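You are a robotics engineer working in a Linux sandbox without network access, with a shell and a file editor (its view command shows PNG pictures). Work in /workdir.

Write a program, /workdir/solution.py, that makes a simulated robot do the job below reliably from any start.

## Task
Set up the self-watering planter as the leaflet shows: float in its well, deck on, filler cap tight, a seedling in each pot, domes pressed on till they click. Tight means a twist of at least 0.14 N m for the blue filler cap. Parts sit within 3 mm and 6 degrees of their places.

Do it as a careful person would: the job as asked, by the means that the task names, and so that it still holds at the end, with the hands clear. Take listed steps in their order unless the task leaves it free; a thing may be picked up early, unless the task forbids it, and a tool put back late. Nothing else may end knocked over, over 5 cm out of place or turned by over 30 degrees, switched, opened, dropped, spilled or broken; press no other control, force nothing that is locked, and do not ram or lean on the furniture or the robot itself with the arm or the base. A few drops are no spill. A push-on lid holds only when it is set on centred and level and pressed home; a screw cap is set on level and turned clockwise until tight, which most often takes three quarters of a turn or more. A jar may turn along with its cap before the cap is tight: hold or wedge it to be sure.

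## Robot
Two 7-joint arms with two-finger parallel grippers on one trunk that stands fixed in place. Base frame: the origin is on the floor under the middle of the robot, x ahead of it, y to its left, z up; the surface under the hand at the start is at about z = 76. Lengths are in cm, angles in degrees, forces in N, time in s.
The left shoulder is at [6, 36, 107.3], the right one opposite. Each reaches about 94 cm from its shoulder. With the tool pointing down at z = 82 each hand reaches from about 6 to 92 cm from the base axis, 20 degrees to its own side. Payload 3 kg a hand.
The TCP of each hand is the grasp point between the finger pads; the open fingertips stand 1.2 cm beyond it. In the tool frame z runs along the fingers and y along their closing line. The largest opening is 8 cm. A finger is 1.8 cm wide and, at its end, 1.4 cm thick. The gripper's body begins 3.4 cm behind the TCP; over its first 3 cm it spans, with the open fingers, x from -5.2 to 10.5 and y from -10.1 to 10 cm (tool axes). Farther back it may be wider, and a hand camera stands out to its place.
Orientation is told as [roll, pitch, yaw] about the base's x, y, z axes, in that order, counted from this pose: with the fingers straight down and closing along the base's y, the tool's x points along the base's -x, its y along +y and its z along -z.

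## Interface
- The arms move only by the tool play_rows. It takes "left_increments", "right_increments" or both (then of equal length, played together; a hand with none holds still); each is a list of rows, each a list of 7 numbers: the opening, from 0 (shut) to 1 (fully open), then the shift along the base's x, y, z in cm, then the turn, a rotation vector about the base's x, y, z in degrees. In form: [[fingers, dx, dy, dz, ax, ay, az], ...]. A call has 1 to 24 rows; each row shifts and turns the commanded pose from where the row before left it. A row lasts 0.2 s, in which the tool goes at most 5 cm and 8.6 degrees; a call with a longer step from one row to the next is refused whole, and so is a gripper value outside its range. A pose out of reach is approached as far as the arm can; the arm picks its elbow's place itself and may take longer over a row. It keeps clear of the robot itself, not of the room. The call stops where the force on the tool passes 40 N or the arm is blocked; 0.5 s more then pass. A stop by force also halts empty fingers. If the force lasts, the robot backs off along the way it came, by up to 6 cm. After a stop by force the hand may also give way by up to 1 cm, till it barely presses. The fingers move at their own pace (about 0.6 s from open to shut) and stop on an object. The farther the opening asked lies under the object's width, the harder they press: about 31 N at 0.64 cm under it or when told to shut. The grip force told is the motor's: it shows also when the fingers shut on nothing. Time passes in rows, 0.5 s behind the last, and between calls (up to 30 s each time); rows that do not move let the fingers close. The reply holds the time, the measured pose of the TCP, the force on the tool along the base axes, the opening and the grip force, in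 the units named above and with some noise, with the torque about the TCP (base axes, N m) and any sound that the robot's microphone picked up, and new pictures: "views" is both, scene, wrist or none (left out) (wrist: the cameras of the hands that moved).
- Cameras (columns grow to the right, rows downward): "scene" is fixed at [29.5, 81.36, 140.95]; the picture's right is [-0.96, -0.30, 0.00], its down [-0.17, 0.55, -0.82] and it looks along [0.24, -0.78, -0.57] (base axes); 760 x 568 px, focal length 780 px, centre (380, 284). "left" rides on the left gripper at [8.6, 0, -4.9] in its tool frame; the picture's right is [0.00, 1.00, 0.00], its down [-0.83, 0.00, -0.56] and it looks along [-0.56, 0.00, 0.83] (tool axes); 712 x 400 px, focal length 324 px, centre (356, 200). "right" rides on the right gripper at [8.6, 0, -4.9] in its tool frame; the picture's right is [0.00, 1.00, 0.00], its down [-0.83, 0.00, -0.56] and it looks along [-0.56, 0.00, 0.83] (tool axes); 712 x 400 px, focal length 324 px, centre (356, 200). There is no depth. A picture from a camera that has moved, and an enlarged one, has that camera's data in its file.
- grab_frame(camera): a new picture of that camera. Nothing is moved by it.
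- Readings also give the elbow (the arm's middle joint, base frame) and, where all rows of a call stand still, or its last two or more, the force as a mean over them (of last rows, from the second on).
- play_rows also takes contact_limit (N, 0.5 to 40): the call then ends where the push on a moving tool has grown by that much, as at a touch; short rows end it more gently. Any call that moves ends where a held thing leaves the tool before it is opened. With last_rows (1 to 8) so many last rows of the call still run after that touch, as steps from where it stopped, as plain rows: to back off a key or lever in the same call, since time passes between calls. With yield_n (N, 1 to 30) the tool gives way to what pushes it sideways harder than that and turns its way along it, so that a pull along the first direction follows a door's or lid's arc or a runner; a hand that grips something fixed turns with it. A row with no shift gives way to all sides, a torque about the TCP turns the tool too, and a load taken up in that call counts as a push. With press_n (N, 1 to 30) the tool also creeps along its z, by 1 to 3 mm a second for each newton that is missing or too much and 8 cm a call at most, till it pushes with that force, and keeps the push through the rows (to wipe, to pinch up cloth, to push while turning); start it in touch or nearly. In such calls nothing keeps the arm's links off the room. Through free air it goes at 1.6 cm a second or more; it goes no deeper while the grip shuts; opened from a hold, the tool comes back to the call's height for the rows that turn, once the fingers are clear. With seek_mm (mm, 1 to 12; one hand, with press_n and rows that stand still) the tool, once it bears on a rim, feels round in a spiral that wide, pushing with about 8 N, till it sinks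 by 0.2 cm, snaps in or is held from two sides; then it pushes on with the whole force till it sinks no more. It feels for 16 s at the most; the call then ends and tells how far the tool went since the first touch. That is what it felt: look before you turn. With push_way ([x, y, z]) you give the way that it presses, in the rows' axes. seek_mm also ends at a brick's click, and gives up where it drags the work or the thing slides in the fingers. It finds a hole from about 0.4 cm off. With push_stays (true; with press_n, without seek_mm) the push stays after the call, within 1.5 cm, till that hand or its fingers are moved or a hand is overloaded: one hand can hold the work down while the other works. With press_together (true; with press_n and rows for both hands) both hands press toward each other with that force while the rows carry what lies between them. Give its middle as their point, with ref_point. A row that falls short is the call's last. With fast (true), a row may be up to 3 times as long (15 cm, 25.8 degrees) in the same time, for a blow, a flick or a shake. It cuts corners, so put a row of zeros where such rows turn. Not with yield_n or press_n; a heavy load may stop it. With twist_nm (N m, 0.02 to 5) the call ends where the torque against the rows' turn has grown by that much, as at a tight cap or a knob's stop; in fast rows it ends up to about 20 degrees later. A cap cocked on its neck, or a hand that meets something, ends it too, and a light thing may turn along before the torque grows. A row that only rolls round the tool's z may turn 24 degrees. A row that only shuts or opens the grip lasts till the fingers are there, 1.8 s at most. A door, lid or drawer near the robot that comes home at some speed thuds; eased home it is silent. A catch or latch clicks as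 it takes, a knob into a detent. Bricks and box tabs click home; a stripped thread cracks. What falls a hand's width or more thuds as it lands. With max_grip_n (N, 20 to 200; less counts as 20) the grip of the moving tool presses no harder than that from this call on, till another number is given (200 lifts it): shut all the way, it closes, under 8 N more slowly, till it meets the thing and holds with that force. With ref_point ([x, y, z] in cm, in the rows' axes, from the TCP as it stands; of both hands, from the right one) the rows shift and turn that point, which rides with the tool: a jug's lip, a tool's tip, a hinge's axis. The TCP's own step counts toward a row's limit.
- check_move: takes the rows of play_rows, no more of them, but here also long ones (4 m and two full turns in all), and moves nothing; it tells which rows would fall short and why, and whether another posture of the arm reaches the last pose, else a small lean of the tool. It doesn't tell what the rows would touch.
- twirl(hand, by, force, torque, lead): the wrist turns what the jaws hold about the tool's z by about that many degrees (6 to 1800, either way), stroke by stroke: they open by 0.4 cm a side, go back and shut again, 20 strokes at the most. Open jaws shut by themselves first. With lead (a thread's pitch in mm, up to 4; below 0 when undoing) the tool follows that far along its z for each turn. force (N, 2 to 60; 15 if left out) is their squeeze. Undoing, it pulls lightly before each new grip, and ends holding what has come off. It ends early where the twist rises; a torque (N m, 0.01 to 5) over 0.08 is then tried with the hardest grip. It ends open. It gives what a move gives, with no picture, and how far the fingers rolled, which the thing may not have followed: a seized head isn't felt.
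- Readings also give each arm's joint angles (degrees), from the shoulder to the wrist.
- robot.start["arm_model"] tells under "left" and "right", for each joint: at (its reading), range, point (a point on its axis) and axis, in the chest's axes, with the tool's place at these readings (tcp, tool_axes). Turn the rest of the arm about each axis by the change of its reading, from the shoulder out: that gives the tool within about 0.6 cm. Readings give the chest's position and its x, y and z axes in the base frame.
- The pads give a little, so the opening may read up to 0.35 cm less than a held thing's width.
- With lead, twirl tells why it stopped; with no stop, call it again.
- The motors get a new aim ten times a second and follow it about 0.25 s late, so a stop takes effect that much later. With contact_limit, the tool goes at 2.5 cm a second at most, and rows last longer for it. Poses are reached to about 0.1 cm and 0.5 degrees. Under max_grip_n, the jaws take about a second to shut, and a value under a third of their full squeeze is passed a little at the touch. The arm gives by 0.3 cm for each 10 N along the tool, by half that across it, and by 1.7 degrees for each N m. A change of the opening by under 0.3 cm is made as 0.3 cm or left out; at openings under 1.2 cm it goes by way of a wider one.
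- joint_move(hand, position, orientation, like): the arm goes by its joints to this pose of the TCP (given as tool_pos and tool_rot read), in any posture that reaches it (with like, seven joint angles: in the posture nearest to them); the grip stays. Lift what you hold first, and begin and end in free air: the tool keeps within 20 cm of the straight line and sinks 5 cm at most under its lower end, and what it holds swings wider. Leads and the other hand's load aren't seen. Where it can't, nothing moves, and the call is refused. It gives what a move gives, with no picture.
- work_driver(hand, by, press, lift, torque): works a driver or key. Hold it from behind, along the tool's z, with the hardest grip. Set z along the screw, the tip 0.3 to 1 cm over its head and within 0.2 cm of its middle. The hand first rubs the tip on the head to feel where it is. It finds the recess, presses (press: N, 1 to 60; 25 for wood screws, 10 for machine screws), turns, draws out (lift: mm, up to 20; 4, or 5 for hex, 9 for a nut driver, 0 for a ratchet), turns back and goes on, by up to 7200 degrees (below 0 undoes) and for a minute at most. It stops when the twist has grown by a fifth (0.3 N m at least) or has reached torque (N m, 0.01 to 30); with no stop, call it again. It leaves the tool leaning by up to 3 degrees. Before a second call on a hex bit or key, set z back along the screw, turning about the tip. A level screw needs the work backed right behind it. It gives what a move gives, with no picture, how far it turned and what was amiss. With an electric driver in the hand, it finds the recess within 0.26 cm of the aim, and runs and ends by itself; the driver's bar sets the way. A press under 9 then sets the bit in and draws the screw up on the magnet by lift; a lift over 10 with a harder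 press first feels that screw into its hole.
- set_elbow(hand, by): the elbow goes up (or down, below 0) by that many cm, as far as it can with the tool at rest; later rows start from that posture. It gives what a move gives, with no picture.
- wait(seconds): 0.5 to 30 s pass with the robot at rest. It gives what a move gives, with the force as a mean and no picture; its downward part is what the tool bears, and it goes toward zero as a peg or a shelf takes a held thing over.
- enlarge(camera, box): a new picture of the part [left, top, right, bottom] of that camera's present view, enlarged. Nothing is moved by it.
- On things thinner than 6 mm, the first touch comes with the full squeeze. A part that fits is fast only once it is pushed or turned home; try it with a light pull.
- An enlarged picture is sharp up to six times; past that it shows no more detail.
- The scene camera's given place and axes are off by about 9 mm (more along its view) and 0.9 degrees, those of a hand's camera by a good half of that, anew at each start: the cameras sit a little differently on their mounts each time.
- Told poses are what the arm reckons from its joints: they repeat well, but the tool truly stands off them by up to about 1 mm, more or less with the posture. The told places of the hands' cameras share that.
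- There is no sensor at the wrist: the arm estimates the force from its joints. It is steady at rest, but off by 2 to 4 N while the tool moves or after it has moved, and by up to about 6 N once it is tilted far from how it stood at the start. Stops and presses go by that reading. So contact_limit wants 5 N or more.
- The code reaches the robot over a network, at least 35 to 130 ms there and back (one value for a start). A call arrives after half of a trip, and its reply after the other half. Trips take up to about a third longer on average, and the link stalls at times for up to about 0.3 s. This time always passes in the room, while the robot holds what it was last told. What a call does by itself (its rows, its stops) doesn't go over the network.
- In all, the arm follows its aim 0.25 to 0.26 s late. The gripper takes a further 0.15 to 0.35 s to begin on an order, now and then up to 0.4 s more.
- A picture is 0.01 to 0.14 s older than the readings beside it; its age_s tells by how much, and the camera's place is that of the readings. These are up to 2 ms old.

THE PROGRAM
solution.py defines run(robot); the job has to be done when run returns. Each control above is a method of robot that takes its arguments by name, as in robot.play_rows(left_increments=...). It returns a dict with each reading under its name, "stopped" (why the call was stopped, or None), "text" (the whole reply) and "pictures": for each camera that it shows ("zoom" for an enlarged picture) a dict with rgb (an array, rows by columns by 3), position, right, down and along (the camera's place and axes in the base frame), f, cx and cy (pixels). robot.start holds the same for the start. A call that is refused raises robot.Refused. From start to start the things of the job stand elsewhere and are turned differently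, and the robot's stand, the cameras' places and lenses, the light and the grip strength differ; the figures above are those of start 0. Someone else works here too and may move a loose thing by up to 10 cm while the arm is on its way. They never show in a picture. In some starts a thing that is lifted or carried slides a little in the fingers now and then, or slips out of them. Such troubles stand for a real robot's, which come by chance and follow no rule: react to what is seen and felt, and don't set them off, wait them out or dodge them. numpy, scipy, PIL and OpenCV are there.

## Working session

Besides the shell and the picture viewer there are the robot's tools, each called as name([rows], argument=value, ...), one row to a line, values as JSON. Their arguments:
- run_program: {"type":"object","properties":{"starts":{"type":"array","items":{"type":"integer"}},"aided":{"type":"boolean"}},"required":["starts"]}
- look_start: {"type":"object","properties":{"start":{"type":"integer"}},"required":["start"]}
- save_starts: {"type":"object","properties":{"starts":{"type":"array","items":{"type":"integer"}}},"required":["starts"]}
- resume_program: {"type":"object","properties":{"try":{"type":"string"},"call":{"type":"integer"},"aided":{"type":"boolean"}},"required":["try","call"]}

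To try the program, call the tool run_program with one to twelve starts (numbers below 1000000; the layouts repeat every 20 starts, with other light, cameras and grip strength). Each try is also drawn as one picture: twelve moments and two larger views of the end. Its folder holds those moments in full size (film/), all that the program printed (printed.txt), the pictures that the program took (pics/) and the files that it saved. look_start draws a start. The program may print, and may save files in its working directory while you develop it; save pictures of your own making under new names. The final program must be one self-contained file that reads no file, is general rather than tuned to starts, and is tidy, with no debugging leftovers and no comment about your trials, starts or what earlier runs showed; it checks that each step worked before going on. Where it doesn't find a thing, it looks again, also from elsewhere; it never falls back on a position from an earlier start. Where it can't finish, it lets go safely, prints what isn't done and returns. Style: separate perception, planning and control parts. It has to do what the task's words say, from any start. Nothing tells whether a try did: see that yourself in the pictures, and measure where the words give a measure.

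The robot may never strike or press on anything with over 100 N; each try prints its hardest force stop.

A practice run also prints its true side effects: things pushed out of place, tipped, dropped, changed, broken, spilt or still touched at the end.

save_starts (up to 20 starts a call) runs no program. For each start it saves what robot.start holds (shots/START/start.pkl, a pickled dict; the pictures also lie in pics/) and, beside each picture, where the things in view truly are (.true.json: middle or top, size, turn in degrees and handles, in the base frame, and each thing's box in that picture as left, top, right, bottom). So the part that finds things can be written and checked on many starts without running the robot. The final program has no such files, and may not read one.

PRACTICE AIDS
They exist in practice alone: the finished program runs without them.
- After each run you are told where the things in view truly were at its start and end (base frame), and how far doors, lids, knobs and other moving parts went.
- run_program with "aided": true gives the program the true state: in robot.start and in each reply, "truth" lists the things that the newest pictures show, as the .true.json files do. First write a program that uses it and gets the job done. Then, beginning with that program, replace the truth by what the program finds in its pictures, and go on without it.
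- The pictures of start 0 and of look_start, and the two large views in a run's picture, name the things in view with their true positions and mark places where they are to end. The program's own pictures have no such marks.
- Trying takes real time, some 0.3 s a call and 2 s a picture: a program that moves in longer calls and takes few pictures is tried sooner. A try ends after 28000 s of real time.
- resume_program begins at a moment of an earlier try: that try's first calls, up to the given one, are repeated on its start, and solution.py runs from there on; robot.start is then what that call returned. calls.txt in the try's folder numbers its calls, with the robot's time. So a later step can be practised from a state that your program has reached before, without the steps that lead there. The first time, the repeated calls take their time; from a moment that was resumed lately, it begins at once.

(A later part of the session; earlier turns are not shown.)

```bash
cd /workdir && cat src/62_mover.py src/70_job.py
```

```text
# ======================================================================================================
# Control: getting about, and looking
# ======================================================================================================

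class Mover:
    """Moves one arm at a time along planned ways; the other waits at its home, off to the side."""

    def __init__(self, arms, planner):
        self.arms, self.planner = arms, planner

    @property
    def snaps(self):
        """How many clicks have been heard so far."""
        return sum(arm.snaps for arm in self.arms)

    def travel(self, arm, goals, alone=True):
        """Takes the arm to the first of the goals to which there is a way, and returns that one's number."""
        if alone:
            self.park(self.planner.other(arm))
            if not arm.load and arm.wound_up(50):
                self.park(arm)
        numbers = range(len(goals))
        for number in (*numbers[:3], *numbers[3::len(goals) // 6 + 1]):
            for way in Router(self.planner, arm, goals[number]).ways()[:3 if len(goals) > 1 else 8]:
                if arm.can_follow(way):
                    arm.follow(way)
                    return number
        raise Trouble(f"the {arm.hand} arm finds no way")

    def park(self, arm):
        if arm.pose.off(arm.home)[0] > 2:
            self.travel(arm, [arm.home], alone=False)
            if not arm.load and arm.wound_up(25):
                arm.unwind()

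    def back_off(self):
        """Gets the hands out from between things: straight up with a load, else back the way they point."""
        for arm in self.arms:
            for distance in (0, 3, 6, 9):
                pose = arm.pose.shifted(distance * EZ) if arm.load else arm.pose.along(-distance)
                if np.isfinite(self.planner.judge(arm, [pose], arm.opening, under_way=True, caution=6)[0]):
                    break
            if distance and arm.can_follow([pose]):
                arm.follow([pose], 1.5)

    def holds(self, thing):
        """The arm that holds the thing, if any does."""
        return next((arm for arm in self.arms if arm.load is thing), None)

    def nearest(self, point):
        return min(self.arms, key=lambda arm: norm(arm.pose.p - point))

    def arm_for(self, point):
        """The arm that holds something, or else the one on that side."""
        return max(self.arms, key=lambda arm: (arm.load is not None, SIDE[arm.hand] * point[1]))


class Scout:
    """Takes the pictures from which things are found."""

    # Each view: the point looked at, from the board's middle and to the hand's own side; yaw, lean and distance.
    SURVEY = [(2, 10, 0, 15, 42), (3, 12, 45, -10, 36), (3, 10, 0, -22, 36), (3, 8, -45, -5, 36),
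              (10, 27, -55, -5, 38), (8, 30, 0, -15, 34), (-8, 20, 0, -20, 34),
              (10, 17, -145, -22, 34)]
    OVERVIEW = [(14, 32, -60, -5, 62), (16, 40, 0, -5, 62), (12, 30, 0, -22, 60),
                (18, 14, 0, 0, 66), (14, 32, 50, -5, 62)]
    PROMISING = {DOME: 0.58}  # any white edge looks a little like the rim of a dome

    def __init__(self, world, mover):
        self.world, self.mover = world, mover
        self.leads, self.doubted = [], None

    def high_view(self, arm, pose):
        """Goes, high over the table, to that pose or the nearest that the arm reaches, and takes a picture."""
        for _ in range(30):
            if arm.kinematics.reaches(pose):
                break
            out = (pose.p - arm.kinematics.points[0]) * [1, 1, 0]
            pose = pose.shifted(1.5 * unit(out) * np.sign(55 - norm(out)))
        if arm.can_follow([pose]):
            arm.follow([pose])
        return arm.look()

    def board_view(self, arm, board, x, y, yaw, lean, distance):
        side = SIDE[arm.hand]
        return self.high_view(arm, arm.aimed(board.middle + [x, side * y, 0], side * yaw, lean, distance))

    def survey(self):
        """Finds everything, with both cameras from many sides."""
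        world, arms, views, close_views, far_views = self.world, self.mover.arms, [], [], []
        for arm in arms:
            arm.follow([arm.home])
        for arm in arms:
            views.append(self.high_view(arm, Pose([45, 14 * SIDE[arm.hand], 112], TOOL_DOWN)))
            arm.camera.balance(views[-1])
            arm.follow([arm.home])
        board = Search(BOARD, views, Ground()).long_thing(np.array([65, 0]), 30)
        for arm in arms:
            far_views += [self.board_view(arm, board, *view) for view in self.OVERVIEW]
            for x, y, *rest in self.SURVEY:
                views.append(self.board_view(arm, board, x, y, *rest))
                if y < 15:
                    close_views.append(arm.look(board.middle + [1, 0, 2] + circle(10, 0)[0]))
            arm.follow([arm.home])
        world.find_large(board, views, close_views)
        for shape in (POT, PLUG, CAP, FLOAT, DOME):
            for thing in world.sightings(shape, views, world.one(BOARD).middle, np.array([25, 50])):
                world.accept(thing)
                if shape in world.missing() and thing not in world.things:
                    self.leads.append(thing.middle)
        for view in views + far_views:
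            world.clutter.add(view, world.things)
        world.clutter.conclude(world.things)

    def views_of(self, point, count, distance):
        """Pictures of a place from different sides."""
        arm, views = self.mover.arm_for(point), []
        for _ in range(count):
            self.mover.travel(arm, self.mover.planner.viewpoints(arm, point, distance, views))
            views.append(arm.look())
            if arm.load:
                views[-1].fingers.append(Thing(arm.load.shape, arm.load.pose))
        return views

    def forget(self, thing):
        """Notes that a thing has to be looked for anew, first near where it was."""
        if thing.shape.round:
            self.world.things.remove(thing)
            self.world.fitted = [other for other in self.world.fitted if other is not thing]
            self.leads.insert(0, thing.middle * [1, 1, 0] + (TABLE_Z + 3) * EZ)
        else:
            self.doubted = thing

    def find_long_thing(self, thing):
        """Looks for the planter or the loose deck, which stays in doubt till it is found."""
        self.doubted = thing
        self.world.find_again(thing, self.views_of(thing.middle, 4, 38))
        self.doubted = None

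    def look_around(self, place):
        """Looks whether the missing parts sit in their seats, and returns what else may be one of them."""
        world, views = self.world, self.views_of(place, 3, 32)
        if world.one(TROUGH).distance(place) < 6:
            world.refit_planter(views)
            if world.deck_came_off(views):
                self.find_long_thing(world.one(DECK))
        for shape in world.missing():
            world.find_seated(shape, views)
        return [thing for shape in world.missing() for thing in world.sightings(shape, views, place, 16)]

    def find_missing(self):
        """Looks for what was lost: where it was last, and then all over the place of work.

        A sighting is checked from more sides, at once if it is promising, and else when no place is left to search.
        """
        world, sightings = self.world, []
        if self.doubted:
            self.find_long_thing(self.doubted)
        places = self.leads + list(world.one(BOARD).middle + grid((-14, 6), (-36, -12, 12, 36), (2,)))
        places, self.leads = sorted(places, key=lambda place: norm(place - places[0])), []
        while world.missing():
            sightings = [thing for thing in sightings if thing.shape in world.missing() and thing.score > 0.35]
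            best = best_of(sightings) if sightings else None
            if best and (best.score > self.PROMISING.get(best.shape, LIKELY) or not places):
                sightings.remove(best)
                world.accept(world.search(best, self.views_of(best.middle, 4, 28)).round_thing(best.middle))
            elif places:
                sightings += self.look_around(places.pop(0))
            else:
                raise Trouble(f"a {world.missing()[0].name} is not to be found")


# ======================================================================================================
# The job
# ======================================================================================================

class Job:
    """The leaflet's steps in their order, each checked, and tried anew where it went wrong."""

    TRIES = 10
    TORQUE, PITCH_MM, LEAST_TURN = 0.25, 3, 150

    def __init__(self, robot):
        arms = [Arm(robot, hand) for hand in HANDS]
        self.world = World()
        self.planner = Planner(self.world, arms)
        self.mover = Mover(arms, self.planner)
        self.scout = Scout(self.world, self.mover)
        self.handler = Handler(self.world, self.mover)
        self.snaps_before, self.cap_turned = {}, 0.0

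    def steps(self):
        yield "find the parts", self.scout.survey
        yield "stand the trough firmly", self.steady_trough
        yield "put the float in its well", partial(self.fit, FLOAT)
        yield "put the deck on", partial(self.fit, DECK)
        yield "screw the filler cap tight", self.screw_cap
        for shape, number in itertools.product((POT, PLUG), range(3)):
            yield f"put {shape.name} {number + 1} in", partial(self.fit, shape, number)
        for number in range(3):
            yield f"press dome {number + 1} on", partial(self.click_dome, number)
        yield "look it all over", self.look_over

    def run(self):
        steps = list(self.steps())
        while steps and self.attempt(*steps[0]):
            steps.pop(0)
        for arm in self.mover.arms:
            self.attempt(f"clear the {arm.hand} hand", partial(self.clear, arm), looking=False)
        print("Not done: " + "; ".join(name for name, _ in steps) + "." if steps else "The planter is set up.")

    def attempt(self, name, action, looking=True):
        """Tries a step till it works; before a new try the hands back off, and what was lost is looked for."""
        for tries in range(self.TRIES):
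            try:
                if tries:
                    self.mover.back_off()
                if looking and self.world.things:
                    self.scout.find_missing()
                action()
                return True
            except Trouble as trouble:
                print(f"To {name}: {trouble}.")
                if isinstance(trouble, Lost):
                    self.scout.forget(trouble.thing)
        return False

    def clear(self, arm):
        if arm.load:
            self.handler.set_down(arm)
        self.mover.park(arm)

    def take_for(self, seat):
        """Takes up a part for that seat; one that lies badly for it is first brought to a free spot."""
        for arm in self.mover.arms:
            if arm.load:
                if arm.load.shape is seat.shape and arm.attempts < 2 and self.planner.endings(arm, [seat.pose]):
                    return arm
                self.handler.set_down(arm)
        for _ in range(6):
            things = self.world.loose(seat.shape)
            things = [thing for thing in things if self.world.is_on_planter(thing)] or things
            direct, detour = self.planner.best_transfer(things, lambda thing: [seat.pose]), None
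            if seat.shape.round:
                detour = self.planner.detour(things, direct)
            elif not direct or things[0].pose.tilt > 3:
                direct = self.planner.best_transfer(things, lambda thing: [seat.pose], spare=True)
            if isinstance(detour, Shove):
                self.handler.shove(detour)
            elif detour:
                self.handler.take(detour)
                self.handler.put_aside(detour.arm, [detour.goal])
            elif direct:
                self.handler.take(direct)
                return direct.arm
            else:
                break
        raise Lost(things[0], f"no {seat.shape.name} can be grasped")

    def fit(self, shape, number=0):
        """Brings a part into its seat, unless one sits there already, and returns it."""
        world, seat = self.world, self.world.seats(shape)[number]
        if seat.base not in world.fitted:
            self.fit(seat.base.shape)
        for thing in world.of(shape):
            if seat.holds(thing) and not self.mover.holds(thing):
                world.admit(thing, seat, seat.depth(thing))
                return thing
        arm = self.take_for(seat)
        thing = arm.load
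        self.handler.put(arm, seat)
        self.handler.check(arm, seat, thing)
        return thing

    def steady_trough(self):
        """Sets the trough wholly onto the board where it would rock under a push."""
        trough = self.world.one(TROUGH)
        if self.mover.holds(trough) or not self.world.stands_firm(trough):
            goals = self.planner.firm_places(trough)[:60:10]
            plans = (self.planner.best_transfer([trough], lambda _: [goal]) for goal in goals)
            plan = None if self.mover.holds(trough) else next(filter(None, plans), None)
            if plan:
                self.handler.take(plan)
            if self.mover.holds(trough):
                self.handler.put_aside(self.mover.holds(trough), [plan.goal] if plan else goals)
        self.world.level = trough.pose.p[2]

    def screw_cap(self):
        """Sets the cap on and turns it till it is tight, while the other hand holds the planter down."""
        cap, seat = self.fit(CAP), self.world.seats(CAP)[0]
        arm = self.mover.arm_for(cap.middle - seat.base.middle)
        helper = self.planner.other(arm)
        spot = seat.base.pose @ Pose([0.7 - DECK.HALF[0], 0, DECK.THICKNESS])
        self.handler.touch(helper, spot, [seat.base, self.world.one(TROUGH)], span(30, 15), (0, 10, 20))
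        helper.press(10, push_way=[0, 0, -1], push_stays=True)
        grips = [Pose([0, 0, 1.35], tool_rotation(yaw)) for yaw in range(0, 360, 15)]
        costs = self.planner.stances(arm, [cap.pose @ grip for grip in grips], GRIPS[CAP].opening)
        self.handler.reach_for(arm, cap, grips[np.argmin(costs)], GRIPS[CAP].opening, alone=False)
        for _ in range(5):
            rolled, tight = arm.twirl(360, self.TORQUE, self.PITCH_MM)
            self.cap_turned += rolled
            if tight or rolled < 350:
                break
        jammed = tight and self.cap_turned < self.LEAST_TURN
        if jammed:
            self.cap_turned = 0
            arm.twirl(-self.LEAST_TURN, 2 * self.TORQUE, -self.PITCH_MM)
        arm.open_to(GRIPS[CAP].opening)
        arm.follow([arm.pose.along(-7)], 2.0)
        helper.follow([helper.pose.along(-7)], 2.0)
        self.handler.check(arm, seat, cap)
        if jammed or not tight:
            raise Trouble("the cap did not go down tight")

    def click_dome(self, number):
        """Sets a dome on, and presses on its knob, harder and harder, till it clicks."""
        def clicked():
            return self.mover.snaps > self.snaps_before[number]

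        seat = self.world.seats(DOME)[number]
        if number not in self.snaps_before or not any(map(seat.holds, self.world.of(DOME))):
            self.snaps_before[number] = self.mover.snaps
        dome = self.fit(DOME, number)
        if not clicked():
            arm = self.mover.nearest(dome.middle)
            self.handler.touch(arm, dome.pose.along(DOME.height), [dome], range(0, 360, 15), (0,))
            for force in (10, 15, 20, 25, 30):
                if not clicked():
                    arm.press(force)
            arm.follow([arm.pose.along(-4)], 2.0)
            if not clicked():
                self.world.fitted.remove(dome)
                self.take_for(seat)
                raise Trouble("no click was heard, so the dome is set on anew")

    def look_over(self):
        """Sees that the domes are all still on; one that is not is put on anew."""
        world = self.world
        for number in range(3):
            self.click_dome(number)
        views = self.scout.views_of(world.one(DECK).middle, 2, 24)
        world.refit_planter(views)
        for dome in world.of(DOME):
            if world.search(dome, views).near(dome.pose, 1).certainty < LIKELY:
                raise Lost(dome, "a dome is no longer on its pot")


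def run(robot):
    Job(robot).run()
```

```bash
cd /workdir && cat src/42_hand.py src/44_planner.py
```

```text
# ======================================================================================================
# Planning: the hand, and the ways to hold each part
# ======================================================================================================

TIP = box_skin((-0.9, 0, -0.6), (0.9, 1.45, 1.2), 0.5)
ROOT = box_skin((-1.05, 0, -3.4), (1.05, 1.45, -0.6), 0.75)
ROOT[:, 1] += np.interp(ROOT[:, 2], (-2.4, -0.6), (1.15, 0))
BODY = np.vstack([box_skin((-2.1, -10.2, -10), (2.1, 10.2, -3.4), 1.4),
                  box_skin((-5.2, -1.9, -8.2), (-2.8, 1.9, -4.5), 1.3),
                  box_skin((7, -1.6, -8.8), (11, 1.6, -4.3), 1.3),
                  line((2.5, 0, -8.5), (8, 0, -5), 1.0)[0],
                  box_skin((-3.2, -9, -15), (3.2, 9, -10.5), 2.3)])


def hand_points(opening):
    """Groups of points over the hand, in the tool frame, each with the gap that it should keep."""
    def both(finger):
        return np.vstack([(finger + opening / 2 * EY) * [1, side, 1] for side in (1, -1)])
    return [(both(TIP), 0.3), (both(ROOT), 0.5), (BODY, 1.2)]


class Grips:
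    """The tool poses, in a part's own frame, in which it can be held, and how much each is to be avoided."""

    def __init__(self, width, pads, yaws=(0,), leans=range(-170, 181, 10), spare=1.6, back=0.0, frame=Pose()):
        self.width, self.opening, self.release = width, width + spare, width + 0.6 * spare
        self.poses, self.costs = [], []
        for (*pad, cost), yaw, lean in itertools.product(pads, yaws, leans):
            self.poses.append(frame @ Pose(pad, tool_rotation(yaw, lean)).along(-PAD - back))
            self.costs.append(cost)


def by_fingertips(width, *heights):
    return Grips(width, [(0, 0, z, 0) for z in heights], (0, 7.5), spare=1.0, back=0.5)


def end_to_end(shape, out):
    """Grips on a lying part's two ends, that far above its axis."""
    lying = Pose(R=turn(-90 * EY))
    return Grips(shape.height, [(shape.height / 2, 0, out, 0)], (90, -90), span(20, 10), 1.2, frame=lying)


def by_a_web(leans, cost):
    """Grips on the deck between two of its holes."""
    pads = [(x, 0, z, cost + abs(x) + 6 * z) for x in (0.8, -5.6) for z in (0.25, 0.65, 1.03)]
    return Grips(2.2, pads, (90, -90), leans, 1.6)


GRIPS = {
    FLOAT: Grips(0.8, [(0, 0, 5.2, 0), (0.6, 0, 5.2, 2), (-0.6, 0, 5.2, 2)], spare=2.2),
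    CAP: Grips(3.3, [(0, 0, 1.08, 0), (0, 0, 1.42, 1.5), (0, 0, 0.75, 0), (0, 0, 0.42, 0), (0, 0, 0.08, 1.5)]),
    POT: Grips(4.7, [(0, 0, 3.5, 0), (0, 0, 4.2, 0.5), (0, 0, 4.5, 4)]),
    PLUG: Grips(3.3, [(0, 0, 4.0, 0), (0, 0, 4.75, 0.5), (0, 0, 5.0, 4)]),
    DOME: Grips(4.75, [(0, 0, 1.9, 0), (0, 0, 2.4, 0.5), (0, 0, 1.3, 0.5)]),
    DECK: Grips(2.2, [(0.8, 0, 0.25, 0), (0.8, 0, 1.03, 5)], yaws=(90, -90), leans=(0,), spare=2.2),
    TROUGH: Grips(0.95, [(0, 3.25, 5.0, 0), (0, -3.25, 5.0, 0)], yaws=(0, 180), leans=(0,), spare=1.8),
}
# Poorer grips, which will do to move a part out of a tight place.
SPARE_GRIPS = {
    FLOAT: [by_fingertips(1.7, 0.6, 1.6), end_to_end(FLOAT, 0.3)],
    CAP: [by_fingertips(3.3, 0.4, 1.1), end_to_end(CAP, 1.0)],
    POT: [by_fingertips(4.7, 3.5), by_fingertips(3.8, 1.0), end_to_end(POT, 1.55)],
    PLUG: [by_fingertips(3.3, 4.0, 3.0), by_fingertips(3.0, 1.2)],
    DOME: [by_fingertips(4.75, 1.0, 2.2), end_to_end(DOME, 0.3)],
    DECK: [by_a_web(range(-40, 11, 10), 0), by_a_web((20, 30, 40), 10)],  # the latter hide its face from the camera
}

# The tilt at which each part lies on its side; one from which it falls onto its foot, and one onto its side.
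LYING = {FLOAT: 90, CAP: 90, POT: 79, PLUG: 84, DOME: 89}
RIGHTING = {FLOAT: 12, CAP: 28, POT: 16, PLUG: 12, DOME: 24}
TOPPLING = {FLOAT: 90, CAP: 102, POT: 115, PLUG: 84, DOME: 110}


def spins(pose, shape, step=15):
    """The poses that are all the same for that shape; the first has its y level."""
    if not shape.round:
        return [pose]
    first = Pose(pose.p, tilted(pose.tilt, bearing(pose.axis) if pose.tilt > 3 else 0.0)).aligned(pose.axis)
    return [first @ Pose(R=R) for R in yawed(np.arange(0, 360, step))]


# ======================================================================================================
# Planning: grasps and places
# ======================================================================================================

APPROACH = 9.0  # the straight way in to a grasp
BY_FEEL = 0.2  # the last of the way down, which need not be clear


class Transfer:
    """A plan: that arm takes that thing with the tool at grip (one of grips, in the thing's frame) to goal."""

    def __init__(self, cost, arm, thing, grips, grip, goal):
        self.cost, self.arm, self.thing, self.grips, self.grip, self.goal = cost, arm, thing, grips, grip, goal


class Shove:
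    """A plan: that arm's shut fingers go from the pose tool by that shift, and push the thing ahead of them."""

    def __init__(self, cost, arm, thing, tool, shift):
        self.cost, self.arm, self.thing, self.tool, self.shift = cost, arm, thing, tool, shift


def cheapest(plans):
    return min((plan for plan in plans if np.isfinite(plan.cost)), key=lambda plan: plan.cost, default=None)


class Planner:
    """Judges tool poses against what is known of the table. Costs are infinite for what can't be done."""

    DETOUR = 3.0  # the cost of standing a part up first
    RISKY = 40.0  # plans that cost more are a last resort

    def __init__(self, world, arms):
        self.world, self.arms = world, arms
        self.shunned = []

    def other(self, arm):
        return self.arms[arm is self.arms[0]]

    @contextmanager
    def shunning(self, arm, pose):
        """If trouble comes up meanwhile, later plans keep that arm away from that tool pose."""
        try:
            yield
        except Trouble:
            self.shunned.append((arm, pose))
            raise

    def crowding(self, points, wanted, things):
        """The cost of sets of points (n, m, 3) coming nearer than wanted to the table or to those things."""
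        def cost(gap):
            return np.where(gap < 0.3 * wanted, 1e3, (2 - gap / wanted).clip(0) ** 2)

        total = cost(points[..., 2].min(axis=1) - TABLE_Z)
        low, high = points.min(axis=1) - 2 * wanted, points.max(axis=1) + 2 * wanted
        for thing in things:
            skin = thing.skin
            near = np.all((low < skin.max(axis=0)) & (high > skin.min(axis=0)), axis=1)
            if near.any():
                total[near] += cost(thing.distance(points[near]).min(axis=1))
        return total

    def judge(self, arm, poses, opening, ignore=(), under_way=False, caution=1.0):
        """The cost of the arm's being at each of the poses. Under way its load counts too; caution widens the gaps."""
        p, R = np.array([pose.p for pose in poses]), np.array([pose.R for pose in poses])
        costs = np.full(len(poses), np.inf)
        index = np.flatnonzero((R[:, 2, 2] < -0.4) & (abs(R[:, 2, 1]) < (0.9 if under_way else 0.6)))
        if not len(index):
            return costs
        q, room = arm.kinematics.solve(p[index], R[index])
        index, q, room = index[room > 3], q[room > 3], room[room > 3]
        if not len(index):
            return costs
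        p, R = p[index], R[index]
        things = [thing for thing in self.world.things if thing not in ignore and thing is not arm.load]
        groups = [(points, min(wanted * caution, 1.5)) for points, wanted in hand_points(opening)]
        if under_way and arm.load:
            groups.append((arm.hold.to_world(arm.load.shape.skin), 1.0))
        cost = (20 - room).clip(0) / 8
        for points, wanted in groups:
            points = np.float32(points @ R.transpose(0, 2, 1) + p[:, None])
            cost += self.crowding(points, wanted, things) + self.intrusion(self.world.clutter.distance(points))
        balls = arm.kinematics.balls(q)
        gaps = np.min([balls[..., 2] - TABLE_Z, *(thing.distance(balls) for thing in things)], axis=0) - BALL_RADII
        cost += np.where(gaps.min(axis=1) < 1.0, 1e3, 2 * (4 - gaps.min(axis=1)).clip(0))
        cost += self.intrusion(self.world.clutter.distance(balls) - BALL_RADII - 1)
        apart = norm(arm.kinematics.bulk(q)[:, :, None] - self.other(arm).bulk_at_home)
        cost += np.interp((apart - BULK_RADII - BULK_RADII[:, None]).min(axis=(1, 2)), (1, 1.5, 8), (1e3, 12, 0))
        costs[index] = np.where(cost < 1e3, cost, np.inf)
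        return costs

    @staticmethod
    def intrusion(gaps):
        """The cost of coming near the clutter. It stays finite, as the clutter's outline is only a bound."""
        nearest = np.interp(gaps.min(axis=1), (-6, -1.5, 0, 1.5, 3, 4.5), (30, 14, 8, 3, 0.7, 0))
        return nearest + 4 * (1.5 - gaps).clip(0, 4).mean(axis=1)

    @staticmethod
    def awkwardness(arm, poses):
        """A slight cost for leaning the tool, turning it far, and reaching across to the other side."""
        c = arm.kinematics.coordinates(np.array([pose.p for pose in poses]), np.array([pose.R for pose in poses]))
        return (norm(c[:, 3:6]) / 22) ** 2 + (c[:, 6] / 110) ** 2 + 0.06 * (8 - SIDE[arm.hand] * c[:, 1]).clip(0)

    def stances(self, arm, poses, opening, ignore=()):
        costs = self.judge(arm, poses, opening, ignore) + self.awkwardness(arm, poses)
        for i, (who, bad) in itertools.product(np.flatnonzero(np.isfinite(costs)), self.shunned):
            if who is arm and norm(poses[i].p - bad.p) < 2:
                costs[i] += max(40 - poses[i].off(bad)[1], 0) / 2
        return costs

    def approaches(self, arm, poses, opening):
        """The cost of the worst pose on the straight way in to each of the poses."""
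        backs = np.linspace(0, APPROACH, 4)[1:]
        costs = self.judge(arm, [pose.along(-back) for back in backs for pose in poses], opening)
        return costs.reshape(len(backs), -1).max(axis=0)

    def transfers(self, arm, thing, goals, grips):
        """The best ways for that arm to bring the thing to one of the goals."""
        starts = spins(thing.pose, thing.shape)
        tools = [start @ grip for grip in grips.poses for start in starts]
        picks = self.stances(arm, tools, grips.opening)
        close = np.flatnonzero(np.isfinite(picks))
        if len(close):
            picks[close] = (picks[close] + self.approaches(arm, [tools[i] for i in close], grips.opening)) * 0.6
        picks = picks.reshape(len(grips.poses), -1) + np.array(grips.costs)[:, None]
        usable = np.flatnonzero(np.isfinite(picks.min(axis=1)))
        if not len(usable) or not goals:
            return []
        step = 15 if len(goals) == 1 else 30
        ends = [end for goal in goals for end in spins(goal, thing.shape, 180 if goal.tilt > 8 else step)]
        puts = self.stances(arm, [end @ grips.poses[i] for i in usable for end in ends], grips.release, [thing])
        plans = []
        for i, put in zip(usable, puts.reshape(len(usable), -1) + [3 * (end.tilt > 8) for end in ends]):
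            for j in np.argsort(picks[i])[:3]:
                grip = thing.pose.inverse() @ starts[j] @ grips.poses[i]
                plans.append(Transfer(picks[i, j] + put.min(), arm, thing, grips, grip, ends[put.argmin()]))
        return plans

    def best_transfer(self, things, goals_of, spare=False):
        return cheapest(plan for thing in things for goals in [goals_of(thing)] for arm in self.arms
                        for grips in (SPARE_GRIPS[thing.shape] if spare else [GRIPS[thing.shape]])
                        for plan in self.transfers(arm, thing, goals, grips))

    def detour(self, things, direct):
        """A plan that leaves one of the round things better placed, if the direct plan is poor or there is none."""
        if direct:
            plan = direct.thing.pose.tilt > 45 and self.best_transfer(things, self.standing_rests)
            return plan if plan and plan.cost + self.DETOUR < direct.cost else None
        risky = []
        for plan in filter(None, self.ways_out(things)):
            if plan.cost < self.RISKY:
                return plan
            risky.append(plan)
        return cheapest(risky)

    def ways_out(self, things):
        """The best plan of each kind, or None, for things that lie badly; the most helpful kinds come first."""
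        upturned = [thing for thing in things if thing.pose.tilt > 120]
        neighbours = [other for other in self.world.loose(*COUNTS)
                      if other not in things and min(other.distance(thing.middle) for thing in things) < 6]
        for some, goals_of in ((things, self.standing_rests),
                               (things, self.lying_rests),
                               (upturned, lambda thing: self.rests(thing, TOPPLING[thing.shape])),
                               (upturned, lambda thing: self.rests(thing, round(thing.pose.tilt))),
                               (neighbours, self.standing_rests),
                               (neighbours, self.lying_rests)):
            yield self.best_transfer(some, goals_of)
            yield self.best_transfer(some, goals_of, spare=True)
        yield cheapest(plan for thing in things for arm in self.arms for plan in self.shoves(arm, thing))

    def shoves(self, arm, thing):
        """Ways for that arm to push the thing, about lengthwise or sideways, to where it has more room."""
        plans, skin, steps, ground = [], thing.skin, np.arange(23.0), self.world.ground(thing)
        for way in bearing(thing.pose.axis) + grid(range(0, 360, 90), span(20, 10)).sum(axis=1):
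            ahead = turn(way * EZ)[:, 0]
            swept = skin + 0.3 * EZ + steps[:, None, None] * ahead
            gaps = np.minimum(self.room(swept, thing), self.world.one(BOARD).distance(swept) + 0.3).min(axis=1)
            merit = self.room(thing.middle + 2 * EZ + steps[:, None] * ahead, thing).clip(max=11) - 0.05 * steps
            far = np.argmax(np.where(np.logical_and.accumulate(gaps > min(gaps[0], 0.1) - 0.1), merit, -np.inf))
            tip = thing.middle + (((skin - thing.middle) @ ahead).min() - 2.4) * ahead
            tip[2] = max(ground.under(tip + circle(1.2, 0)[0]).max() + 0.3, thing.middle[2] - 0.3)
            if merit[far] > merit[0] + 1 and tip[2] < thing.middle[2] + 0.3:
                tools = [Pose(tip, tool_rotation(*angles)).along(-1.2)
                         for angles in grid(range(0, 360, 15), span(30, 15))]
                costs = self.stances(arm, tools, 0) + self.approaches(arm, tools, 0) - 3 * (merit[far] - merit[0])
                for i in np.argsort(costs)[:8]:
                    along = self.judge(arm, [tools[i].shifted(by * ahead) for by in range(far + 2)], 0, [thing])
                    plans.append(Shove(costs[i] + along.max(), arm, thing, tools[i], (far + 1) * ahead))
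        return plans

    def room(self, points, thing):
        """How far the points are from all but that thing and the board."""
        return np.min([other.distance(points) for other in (self.world.clutter, *self.world.others(thing))], axis=0)

    def endings(self, arm, goals):
        """The poses, out of the goals, in which the arm can set down what it holds; the best come first."""
        if not goals:
            return []
        ends = [end for goal in goals for end in spins(goal, arm.load.shape)]
        tools = [end @ arm.hold.inverse() for end in ends]
        costs = self.stances(arm, [tool.shifted(BY_FEEL * EZ) for tool in tools], arm.grips.release)
        costs += [tool.off(arm.pose)[1] / 300 + 3 * (end.tilt > 8) for tool, end in zip(tools, ends)]
        return [ends[i] for i in np.argsort(costs) if np.isfinite(costs[i])]

    def free_spots(self, thing, count):
        """Places on the bare table or board, with room around them, not far from the thing."""
        world, ground = self.world, self.world.ground()
        xy = grid(span(24, 2), span(36, 2)) + world.one(BOARD).middle[:2] - [12, 0]
        around = np.c_[xy, ground.under(xy)][:, None] + np.vstack([circle(r, 0, gap=2)[0] for r in (2, 4.5)])
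        level = np.all(abs(ground.under(around) - around[..., 2]) < 0.2, axis=1)
        bare = np.all(world.clutter.is_open(around) | (world.one(BOARD).distance(around) < 0.2), axis=1)
        room, away = self.room(np.c_[xy, ground.under(xy) + 2.5], thing), norm(xy - thing.middle[:2])
        merit = room.clip(max=9) - 0.06 * away - 0.15 * abs(xy[:, 0] - 54)
        merit[~(level & bare & (room > 4) & (away > 3))] = -np.inf
        spots = []
        while len(spots) < count and np.isfinite(merit.max()):
            spots.append(xy[merit.argmax()])
            merit[norm(xy - spots[-1]) < 9] = -np.inf
        return np.reshape(spots, (-1, 2))

    def rests(self, thing, tilt, ways=range(0, 360, 45)):
        """Poses in which to leave the thing on a free spot, with its top tilted by that much in one of those ways."""
        ground, spots = self.world.ground(), self.free_spots(thing, 3)
        rotations = [tilted(tilt, way) for way in (ways if tilt % 180 else (0,))]
        return [Pose(p, R) for R in rotations if len(spots) for p in ground.rest(thing.shape, R, spots)]

    def standing_rests(self, thing):
        return self.rests(thing, 0) + self.rests(thing, RIGHTING[thing.shape])

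    def lying_rests(self, thing):
        return self.rests(thing, LYING[thing.shape], (130, 180, 230))

    def firm_places(self, trough):
        """Poses near the trough's own in which it stands level and wholly on the board; the nearest come first."""
        board, others, found = self.world.one(BOARD), self.world.others(trough), []
        base, outside = rectangle(13.0, 3.0, 0, 3.0)[0], rectangle(13.5, 3.7, 2.5, 1.0)[0]
        places = grid(span(12, 1), span(12, 1), (0,)) + trough.pose.at_height(board.pose.p[2] + BOARD.THICKNESS).p
        for yaw in span(90, 5):
            R = turn((trough.pose.yaw + yaw) * EZ)
            fits = np.all(board.distance(places[:, None] + base @ R.T - 0.5 * EZ) < 0, axis=1)
            points = places[fits, None] + outside @ R.T
            room = np.min([other.distance(points).min(axis=1, initial=9) for other in others], axis=0)
            found += [(norm(p - trough.pose.p) + abs(yaw) / 8 + 3 * max(2.5 - gap, 0), Pose(p, R))
                      for p, gap in zip(places[fits], room) if gap > 0.8]
        return [pose for _, pose in sorted(found, key=lambda entry: entry[0])]

    def viewpoints(self, arm, point, distance, used=()):
        """Tool poses from which the hand's camera sees that point, unlike the used ones; the best come first."""
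        poses = [arm.aimed(point, yaw, lean, distance) for yaw in span(120, 20) for lean in (-22, -10, 2, 14)]
        costs = self.judge(arm, poses, arm.opening, under_way=True, caution=5) + self.awkwardness(arm, poses)
        around, things = point + grid((-1.5, 1.5), (-1.5, 1.5), (1.0,)), self.world.others(arm.load)
        things = [thing for thing in things if thing.distance(point) > 1]
        for i in np.flatnonzero(np.isfinite(costs)):
            eye = (poses[i] @ arm.eye).p
            costs[i] += 6 * np.any([np.zeros(4), *(thing.hides(around, eye) for thing in things)], axis=0).mean()
            costs[i] += sum(max(35 - angle_between(eye - point, view.eye.p - point), 0) / 5 for view in used)
        return [poses[i] for i in np.argsort(costs) if np.isfinite(costs[i])]
```

```bash
cd /workdir && cat src/64_handler.py; cat dev/svlib.py dev/t70.py; grep -n "COLOURS" -A22 src/*.py | head -60
```

```text
# ======================================================================================================
# Control: taking a part up and setting it down
# ======================================================================================================

class Handler:
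    """Grasps and places under the eye of the hand's camera, and by feel over the last centimetres."""

    HOVER = 5.0
    SLACK = {FLOAT: 0.3, DECK: 0.19, CAP: 0.42, POT: 0.6, PLUG: 0.6, DOME: 0.3}  # a part this near its seat is in

    def __init__(self, world, mover):
        self.world, self.mover, self.planner = world, mover, mover.planner

    @staticmethod
    def close_look(arm, thing, margin=1.0):
        return arm.look(thing.pose.to_world(grid(*zip(thing.shape.low - margin, thing.shape.high + margin))))

    def reach_for(self, arm, thing, grip, opening, alone=True):
        """Brings the open fingers around the thing, looking on the way."""
        planned, views = thing.pose @ grip, []
        arm.order = opening
        with self.planner.shunning(arm, planned):
            self.mover.travel(arm, [planned.along(-APPROACH)], alone)
        self.world.check_neighbours(arm.look(), thing)
        for back, then in ((APPROACH, 3.5), (3.5, 0.0)):
            views.append(self.close_look(arm, thing))
            before = thing.pose
            self.world.refit(thing, views[-1:])
            if len(views) > 1 and thing.pose.off(before)[0] < 0.6:
                self.world.refit(thing, views)
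            tool = thing.pose @ grip
            if np.any(np.greater(tool.off(planned), (0.6, 6))):
                if tool.off(planned)[0] > 2 or np.isinf(self.planner.judge(arm, [tool], opening)[0]):
                    raise Trouble(f"the {thing.name} lies otherwise than planned for")
            with self.planner.shunning(arm, tool):
                arm.follow([tool.along(-back)], 2.0)
                if arm.feel((tool.along(-then - 0.6), 0.5), (tool.along(-then), 0.2), limit=8)["stopped"]:
                    raise Lost(thing, f"the hand touched something on its way to the {thing.name}")
        arm.settle(tool)

    def take(self, plan):
        arm, thing, grips = plan.arm, plan.thing, plan.grips
        self.reach_for(arm, thing, plan.grip, grips.opening)
        with self.planner.shunning(arm, arm.pose):
            arm.open_to(0)
            if not -0.5 < arm.opening - grips.width < 0.35:
                arm.open_to(grips.opening)
                raise Lost(thing, f"the fingers did not shut on the {thing.name} as they should")
        if thing.shape is DECK and not self.world.of(STAND):
            self.world.things.append(Thing(STAND, thing.pose))
        arm.load, arm.grips, arm.hold, arm.attempts = thing, grips, arm.pose.inverse() @ thing.pose, 0
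        arm.follow([arm.pose.shifted(3.5 * EZ)], 1.2)

    def hover(self, arm, seat, goals):
        """Brings the load over its seat and measures both; returns the tool pose in which it will sit."""
        load, world = arm.load, self.world
        for _ in range(4):
            lift = (seat.entry + self.HOVER) * seat.up
            ends = self.planner.endings(arm, goals or [seat.pose])
            if not ends:
                raise Trouble(f"the {load.name} can't be set down the way it is held")
            end = ends[self.mover.travel(arm, [(end @ arm.hold.inverse()).shifted(lift) for end in ends])]
            offset = seat.base.pose.inverse() @ end
            close = arm.look(np.vstack([load.skin, end.to_world(load.shape.skin * [1.3, 1.3, 1])]))
            held = Search(load.shape, [close], None).held(load.pose, arm.pose)
            if held.match > 0.35:
                load.move_to(held.pose)
                arm.hold = arm.pose.inverse() @ load.pose
            if seat.base in world.fitted:
                world.refit_planter([arm.look()])
                world.refit_base(seat.base, close)
            tool = seat.base.pose @ offset @ arm.hold.inverse()
            if np.all(np.less(tool.shifted(lift).off(arm.pose), (0.5, 3))):
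                return tool
        raise Trouble(f"the {load.name} does not come to rest over its place")

    def lower(self, arm, seat, tool):
        """Lets the load down, in small circles where it meets a rim; returns how far it stays above its seat."""
        def above(height, aside=0.0):
            return tool.shifted(max(height, 0.02) * seat.up + aside)

        def left():
            return (arm.pose.p - tool.p) @ seat.up

        arm.settle(above(seat.entry + 0.5))
        arm.feel((above(seat.entry - 0.4), 0.1), (above(0), 0.18))
        if seat.base in self.world.fitted:
            rim, down = left(), (-seat.up).tolist()
            if rim > min(self.SLACK[seat.shape], 0.3):
                shares = np.linspace(0, 1, 17)
                circles = [above(rim - 0.28 * share, 0.15 * turn(720 * share * EZ)[0]) for share in shares]
                arm.follow([above(rim + 0.3)])
                arm.feel(*((pose, 0.15) for pose in (*circles, above(0))), limit=10)
            if left() > self.SLACK[seat.shape] and seat.shape in (FLOAT, CAP):
                arm.press(8, seek_mm=3, push_way=down)
            elif seat.shape is CAP:
                arm.press(8, push_way=down)  # sets it level, should the rim have turned it in the fingers
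        return left()

    def let_go(self, arm):
        arm.load = None
        arm.open_to(arm.grips.release)
        arm.follow([arm.pose.along(-2), arm.pose.along(-7)], 2.0)

    def put(self, arm, seat, goals=None):
        """Sets the load into its seat, lets go and backs off."""
        for _ in range(2 if seat.shape.round else 4):
            arm.attempts += 1
            tool = self.hover(arm, seat, goals)
            if self.lower(arm, seat, tool) < (0.6 if goals else self.SLACK[seat.shape]):
                return self.let_go(arm)
            arm.follow([tool.shifted((seat.entry + self.HOVER) * seat.up)], 1.5)
        raise Trouble(f"the {seat.shape.name} does not go into its place")

    def check(self, arm, seat, thing):
        views = [arm.look()]
        if thing.shape is not DECK:
            self.world.refit_planter(views)
        if not self.world.seen_in(seat, thing, views):
            raise Lost(thing, f"the {thing.name} does not sit as it should")

    def touch(self, arm, spot, ignore, yaws, leans):
        """Brings the shut fingertips down on that spot till they touch it."""
        tools = [spot @ Pose(R=tool_rotation(yaw, lean)).along(-1.2) for yaw in yaws for lean in leans]
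        costs = self.planner.stances(arm, tools, 0, ignore) + [tool.off(arm.pose)[1] / 60 for tool in tools]
        tools = [tools[i] for i in np.argsort(costs)]
        arm.order = 0
        tool = tools[self.mover.travel(arm, [tool.shifted(3 * spot.axis) for tool in tools])]
        arm.settle(tool.shifted(0.8 * spot.axis))
        if not arm.feel((tool.shifted(-0.7 * spot.axis), 0.12))["stopped"]:
            raise Lost(ignore[0], f"the {ignore[0].name} was not felt where it was seen")

    def set_down(self, arm):
        """Gets rid of the load on a free spot, or else right under the hand."""
        thing = arm.load
        rests = self.planner.standing_rests(thing) + self.planner.lying_rests(thing) if thing.shape.round else []
        if arm.attempts < 5 and self.planner.endings(arm, rests):
            return self.put_aside(arm, rests)
        arm.feel((arm.pose.shifted((TABLE_Z - thing.skin[:, 2].min()) * EZ), 0.2))
        self.let_go(arm)
        raise Lost(thing, f"the {thing.name} had to be set down where it was")

    def put_aside(self, arm, goals):
        """Sets the load down in one of those poses on the table or the board, and sees how it stays."""
        thing = arm.load
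        self.put(arm, Seat(thing.shape, Thing(BOARD, Pose()), Pose(), entry=0.2), goals)
        if thing.shape.round and thing.pose.tilt < 120:
            R = tilted(LYING[thing.shape], bearing(thing.pose.axis)) if thing.pose.tilt > 45 else np.eye(3)
            spot = thing.middle if thing.pose.tilt > 45 else thing.pose.p
            thing.move_to(Pose(self.world.ground().rest(thing.shape, R, spot[None, :2])[0], R))
        self.world.refit(thing, [self.close_look(arm, thing, 2.0)])

    def shove(self, plan):
        """Pushes a thing out of a tight place; where it then lies has to be seen anew."""
        arm, thing, tool = plan.arm, plan.thing, plan.tool
        arm.order = 0
        with self.planner.shunning(arm, tool):
            self.mover.travel(arm, [tool.along(-APPROACH)])
            if not arm.feel((tool, 0.4), limit=8)["stopped"]:
                arm.feel((tool.shifted(plan.shift), 0.4), limit=8)
                thing.pose = thing.pose.shifted(arm.pose.p - tool.p)
            arm.follow([arm.pose.along(-APPROACH)], 2.0)
        raise Lost(thing, f"the {thing.name} had to be pushed into the open")


exec(open('/workdir/dev/lib.py').read())
def survey_views(run):
    st,log=pickle.load(open(f'/workdir/runs/{run}/log.pkl','rb'))
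    cams={h:Camera() for h in HANDS};last=st;out=[]
    for i,(name,k,r) in enumerate(log[:104]):
        if isinstance(r,str): continue
        if 'left_tool_pos' in r: last=r
        if name in('grab_frame','enlarge'):
            h=k['camera'];p=next(iter(r['pictures'].values()))
            T=Pose(last[h+'_tool_pos'],Rotation.from_euler('xyz',last[h+'_tool_rot'],degrees=True).as_matrix()@TOOL_DOWN)
            out.append((name,h,View(cams[h],{**p,'rgb':cv2.imdecode(p['rgb'],-1)},T,last[h+'_opening'])))
    views=[v for n,h,v in out[:2]];close=[v for n,h,v in out if n=='enlarge'];far=[]
    for v in views: v.camera.balance(v)
    for hand in HANDS:
        g=[v for n,h,v in out[2:] if h==hand and n=='grab_frame'];far+=g[:5];views+=g[5:13]
    truth={}
    for r in [st]+[l[2] for l in log[:104]]:
        for q in (r.get('truth') or [] if isinstance(r,dict) else []): truth[(q['name'],tuple(np.round(q['centre'])))]=q
    return views,close,far,list(truth.values())
def true_thing(truth,name,shape):
    q=next(q for q in truth if name in q['name']);R=turn(q['yaw']*EZ);p=np.array(q['centre'])-R@shape.middle
    if shape is BOARD: p[2]=76
    return Thing(shape,Pose(p,R))
"leaflet and board hues"
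exec(open('/workdir/dev/svlib.py').read())
for f in sorted(glob.glob('/workdir/runs/03[14567]*/log.pkl')+glob.glob('/workdir/runs/02[67]*/log.pkl')):
    run=f.split('/')[-2];views,close,far,truth=survey_views(run);L=true_thing(truth,'leaflet',LEAFLET);B=true_thing(truth,'board',BOARD);row=[]
    for cam in (views[0].camera,views[1].camera):
      for t in (L,B):
        acc=[]
        for v in views[::2]+views[1:2]:
            if v.camera is cam:
                P=t.pose.to_world(t.shape.patches[0][1]);P=P[v.shows(P)];c,r=v.project(P).astype(int).T;H=v.hues();acc.append(np.c_[H['warm'][r,c],H['purple'][r,c],H['light'][r,c]])
        row.append(np.median(np.vstack(acc),axis=0).round(2))
    c,e=Search(LEAFLET,views[::2],Ground()).scores(L.pose.R,L.pose.p[None],.3)
    print(run,*row,c.round(2),e.round(2),views[0].camera.cast.round(2))
src/20_views.py:9:COLOURS = {
src/20_views.py-10-    "pale": dict(warm=(-0.4, 0.4), purple=(-0.2, 0.2), light=(4.6, 9)),
src/20_views.py-11-    "grey blue": dict(warm=(-0.3, -0.03), purple=(-0.17, 0.1), light=(4.2, 9)),
src/20_views.py-12-    "white": dict(warm=(-0.02, 0.35), purple=(-0.17, 0.15), light=(4.5, 9)),
src/20_views.py-13-    "wood": dict(warm=(0.45, 1.7), purple=(-0.45, -0.06), light=(4.1, 9)),
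src/20_views.py-14-    "blue": dict(red=(-9, -0.14), blue=(0.14, 9)),
src/20_views.py-15-    "green": dict(red=(-9, -0.12), blue=(-0.55, -0.04), purple=(-9, -0.22)),
src/20_views.py-16-    "leaf": dict(red=(-9, -0.12), blue=(-9, -0.5)),
src/20_views.py-17-    "red": dict(red=(0.36, 9), crimson=(0.3, 9)),
src/20_views.py-18-    "clay": dict(red=(0.38, 1.0), purple=(0.0, 0.6), light=(3.2, 9)),
src/20_views.py-19-    "soil": dict(red=(0.0, 0.52), blue=(-0.55, 0.05), light=(0, 4.05)),
src/20_views.py-20-}
src/20_views.py-21-BOARD_COLOUR = np.array([5.06, 5.18, 5.22], np.float32)
src/20_views.py-22-
src/20_views.py-23-
src/20_views.py-24-def ramp(x, low, high):
src/20_views.py-25-    return np.clip((x - low) / (high - low), 0, 1)
src/20_views.py-26-
src/20_views.py-27-
src/20_views.py-28-class Camera:
src/20_views.py-29-    """What is learned about one hand's camera: how it truly sits on its mount, and its colour cast."""
src/20_views.py-30-
src/20_views.py-31-    def __init__(self):
--
src/20_views.py:194:                           for hue, (low, high) in COLOURS[name].items()]
src/20_views.py-195-                likeness = np.prod(ramp(np.array(margins), -1, 1), axis=0)
src/20_views.py-196-            levels = itertools.accumulate(range(3), lambda picture, _: cv2.pyrDown(picture), initial=likeness)
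src/20_views.py-197-            return [np.uint8(255 * picture + 0.5) for picture in levels]
src/20_views.py-198-        return self.remembered((name, width), pyramid)[level] * np.float32(1 / 255)
src/20_views.py-199-
src/20_views.py-200-    def colour_scores(self, thing, shifts, tolerance):
src/20_views.py-201-        """For each of the thing's colour patches and each shift: the summed likeness, and the share in view."""
src/20_views.py-202-        level = max(self.level_for(thing.middle, tolerance) - 1, 0)
src/20_views.py-203-        scores = []
src/20_views.py-204-        for name, points in thing.shape.patches:
src/20_views.py-205-            row, column, inside = self.cells(thing.pose.to_world(points), shifts, level)
src/20_views.py-206-            inside &= self.clear_of(self.fingers, level)[row, column]
src/20_views.py-207-            likeness = self.colour(name, level, self.scale(thing.middle))[row, column]
src/20_views.py-208-            scores.append([(likeness * inside).mean(axis=1), inside.mean(axis=1)])
src/20_views.py-209-        return np.array(scores)
src/20_views.py-210-
src/20_views.py-211-    def clear_of(self, things, level):
src/20_views.py-212-        """The pixels on which none of those things shows."""
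src/20_views.py-213-        def make():
src/20_views.py-214-            mask = np.ones(self.smooth(level).shape[:2], np.uint8)
src/20_views.py-215-            for thing in things:
src/20_views.py-216-                seen = self.eye.to_local(thing.skin)
```

```bash
cd /workdir && cat dev/lib.py | head -30; sed -n 1,140p src/10_parts.py | grep -n -i "leaflet" ; grep -n -i "class Leaflet" -A32 src/10_parts.py; ls runs/037_start18
```

```text
import glob,pickle,time,sys,os
os.environ['OMP_NUM_THREADS']='1';os.environ['OPENBLAS_NUM_THREADS']='1'
for _f in sorted(glob.glob('/workdir/src/[0-9]*.py')): exec(compile(open(_f).read(),_f,'exec'))
np.set_printoptions(precision=2,suppress=True,linewidth=170);cv2.setNumThreads(1)
KIND={'white planter trough':TROUGH,'cork float':FLOAT,'green planter deck':DECK,'small clay pot':POT,'basil seedling plug':PLUG,'clear dome':DOME,'blue filler cap':CAP,'planter leaflet':LEAFLET}
def load(s):
    L=pickle.load(open(sorted(glob.glob(f'/workdir/runs/01[234]_start{s}/log.pkl'))[-1],'rb'))
    cams={h:Camera() for h in HANDS};V=[];T={}
    for l in L:
        v=View(cams[l['cam']],l['pic'],Pose(*l['tool']),l['opening']);v.tag=l['tag'];v.hand=l['cam'];v.aim=l['aim'];V.append(v)
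        for t in l['truth']:
            if t['name'] in KIND and not any(k[0]==t['name'] and norm(np.subtract(k[1],t['centre']))<1 for k in T): T[t['name'],tuple(t['centre'])]=t
    th=[]
    for t in T.values():
        sh=KIND[t['name']];R=turn(t['yaw']*EZ);a=Thing(sh,Pose(np.array(t['centre'])-R@sh.middle,R));a.tilt=t['tilt'];a.centre=np.array(t['centre']);th.append(a)
    d=[t for t in th if t.shape is DECK][0]
    b=Thing(BOARD,Pose([d.pose.p[0]-5.8,d.pose.p[1],76],turn(-90*EZ)));b.tilt=0;b.centre=b.middle;th.append(b)
    return cams,V,th
def draw(v,things,others=None,check=True):
    im=v.rgb.copy()
    for t in things:
        P,px,n=v.outline(t,things if others is None else others)
        if not len(P): continue
        near=max(.06*v.scale(t.middle),.8);o,f=v.edges_near(px,n,2*near);ok=f&(abs(o)<near)
        for p,k in zip(px,ok): cv2.circle(im,(int(p[0]*16),int(p[1]*16)),14,(0,255,255) if k else (255,0,255),-1,cv2.LINE_AA,4)
    return im
def save(ims,cols=2,sc=1,name='a'):
    ims=[cv2.resize(i,None,fx=sc,fy=sc,interpolation=cv2.INTER_AREA) for i in ims];ims+=[0*ims[0]]*(-len(ims)%cols)
    cv2.imwrite(f'/workdir/v/{name}.png',np.vstack([np.hstack(ims[i:i+cols]) for i in range(0,len(ims),cols)])[...,::-1])
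def of(th,sh): return [t for t in th if t.shape is sh]
223:class Leaflet(Shape):
224-    """A sheet that leans back on a prop: its foot along x at -y, its top edge at RIDGE_Y."""
225-
226-    HALF, HEIGHT, RIDGE_Y = (21.0, 9.65), 26.5, 5.4
227-
228-    def __init__(self):
229-        (x, y), top = self.HALF, self.HEIGHT
230-        super().__init__("leaflet", (-x, -y, 0), (x, y, top))
231-        corners = [(x, -y, 0), (-x, -y, 0), (-x, self.RIDGE_Y, top), (x, self.RIDGE_Y, top)]
232-        self.edges = joined(line(corners[i - 1], corners[i], 1.0) for i in range(4))
233-        face = grid(span(19, 3.8), np.linspace(0.04, 0.8, 8))
234-        around = np.vstack([grid((-23, 23), np.linspace(0.04, 0.8, 8)), grid(span(19, 2.4), (-0.08,))])
235-        self.patches = [(colour, np.c_[at[:, 0], (y + self.RIDGE_Y) * at[:, 1] - y, top * at[:, 1]])
236-                        for colour, at in (("white", face), ("not white", around))]
237-
238-    def distance(self, points):
239-        y = self.HALF[1]
240-        face = (points + y * EY) @ unit([0, -self.HEIGHT, y + self.RIDGE_Y])
241-        return np.maximum(face, super().distance(points))
242-
243-
244-TROUGH, DECK, STAND, BOARD, LEAFLET = Trough(), Deck(), Stand(), Board(), Leaflet()
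245-
246-FLOAT = Turned("float",
247-               profile=[(0, 0), (0.85, 0), (0.85, 2.25), (0.19, 2.25), (0.19, 4.67), (0.4, 4.67), (0.4, 5.6), (0, 5.6)],
248-               solid=[(0, 0.15), (0.85, 0.15), (0.85, 2.25), (0.19, 2.25), (0.19, 4.7), (0.39, 4.7), (0.39, 5.53),
249-                      (0, 5.53)],
250-               rims=[(0.85, 0.15), (0.85, 2.25), (0.39, 4.69), (0.39, 5.53)],
251-               walls=[((0.85, 0), (0.85, 2.25)), ((0.19, 2.25), (0.19, 4.67)), ((0.4, 4.67), (0.4, 5.6))],
252-               patches=[("red", [(0.1, 4.8), (0.1, 5.3), (0.01, 4.0)])])
253-CAP = Cap("filler cap",
254-          profile=[(0, 1.25), (1.35, 1.25), (1.35, 0), (1.65, 0), (1.65, 1.5), (0, 1.5)],
255-          solid=[(0, 0.03), (1.6, 0.03), (1.6, 1.3), (1.45, 1.48), (0, 1.48)],
calls.txt
film
film.png
log.pkl
pics
printed.txt
solution.py
trace.txt
wall.pkl
```

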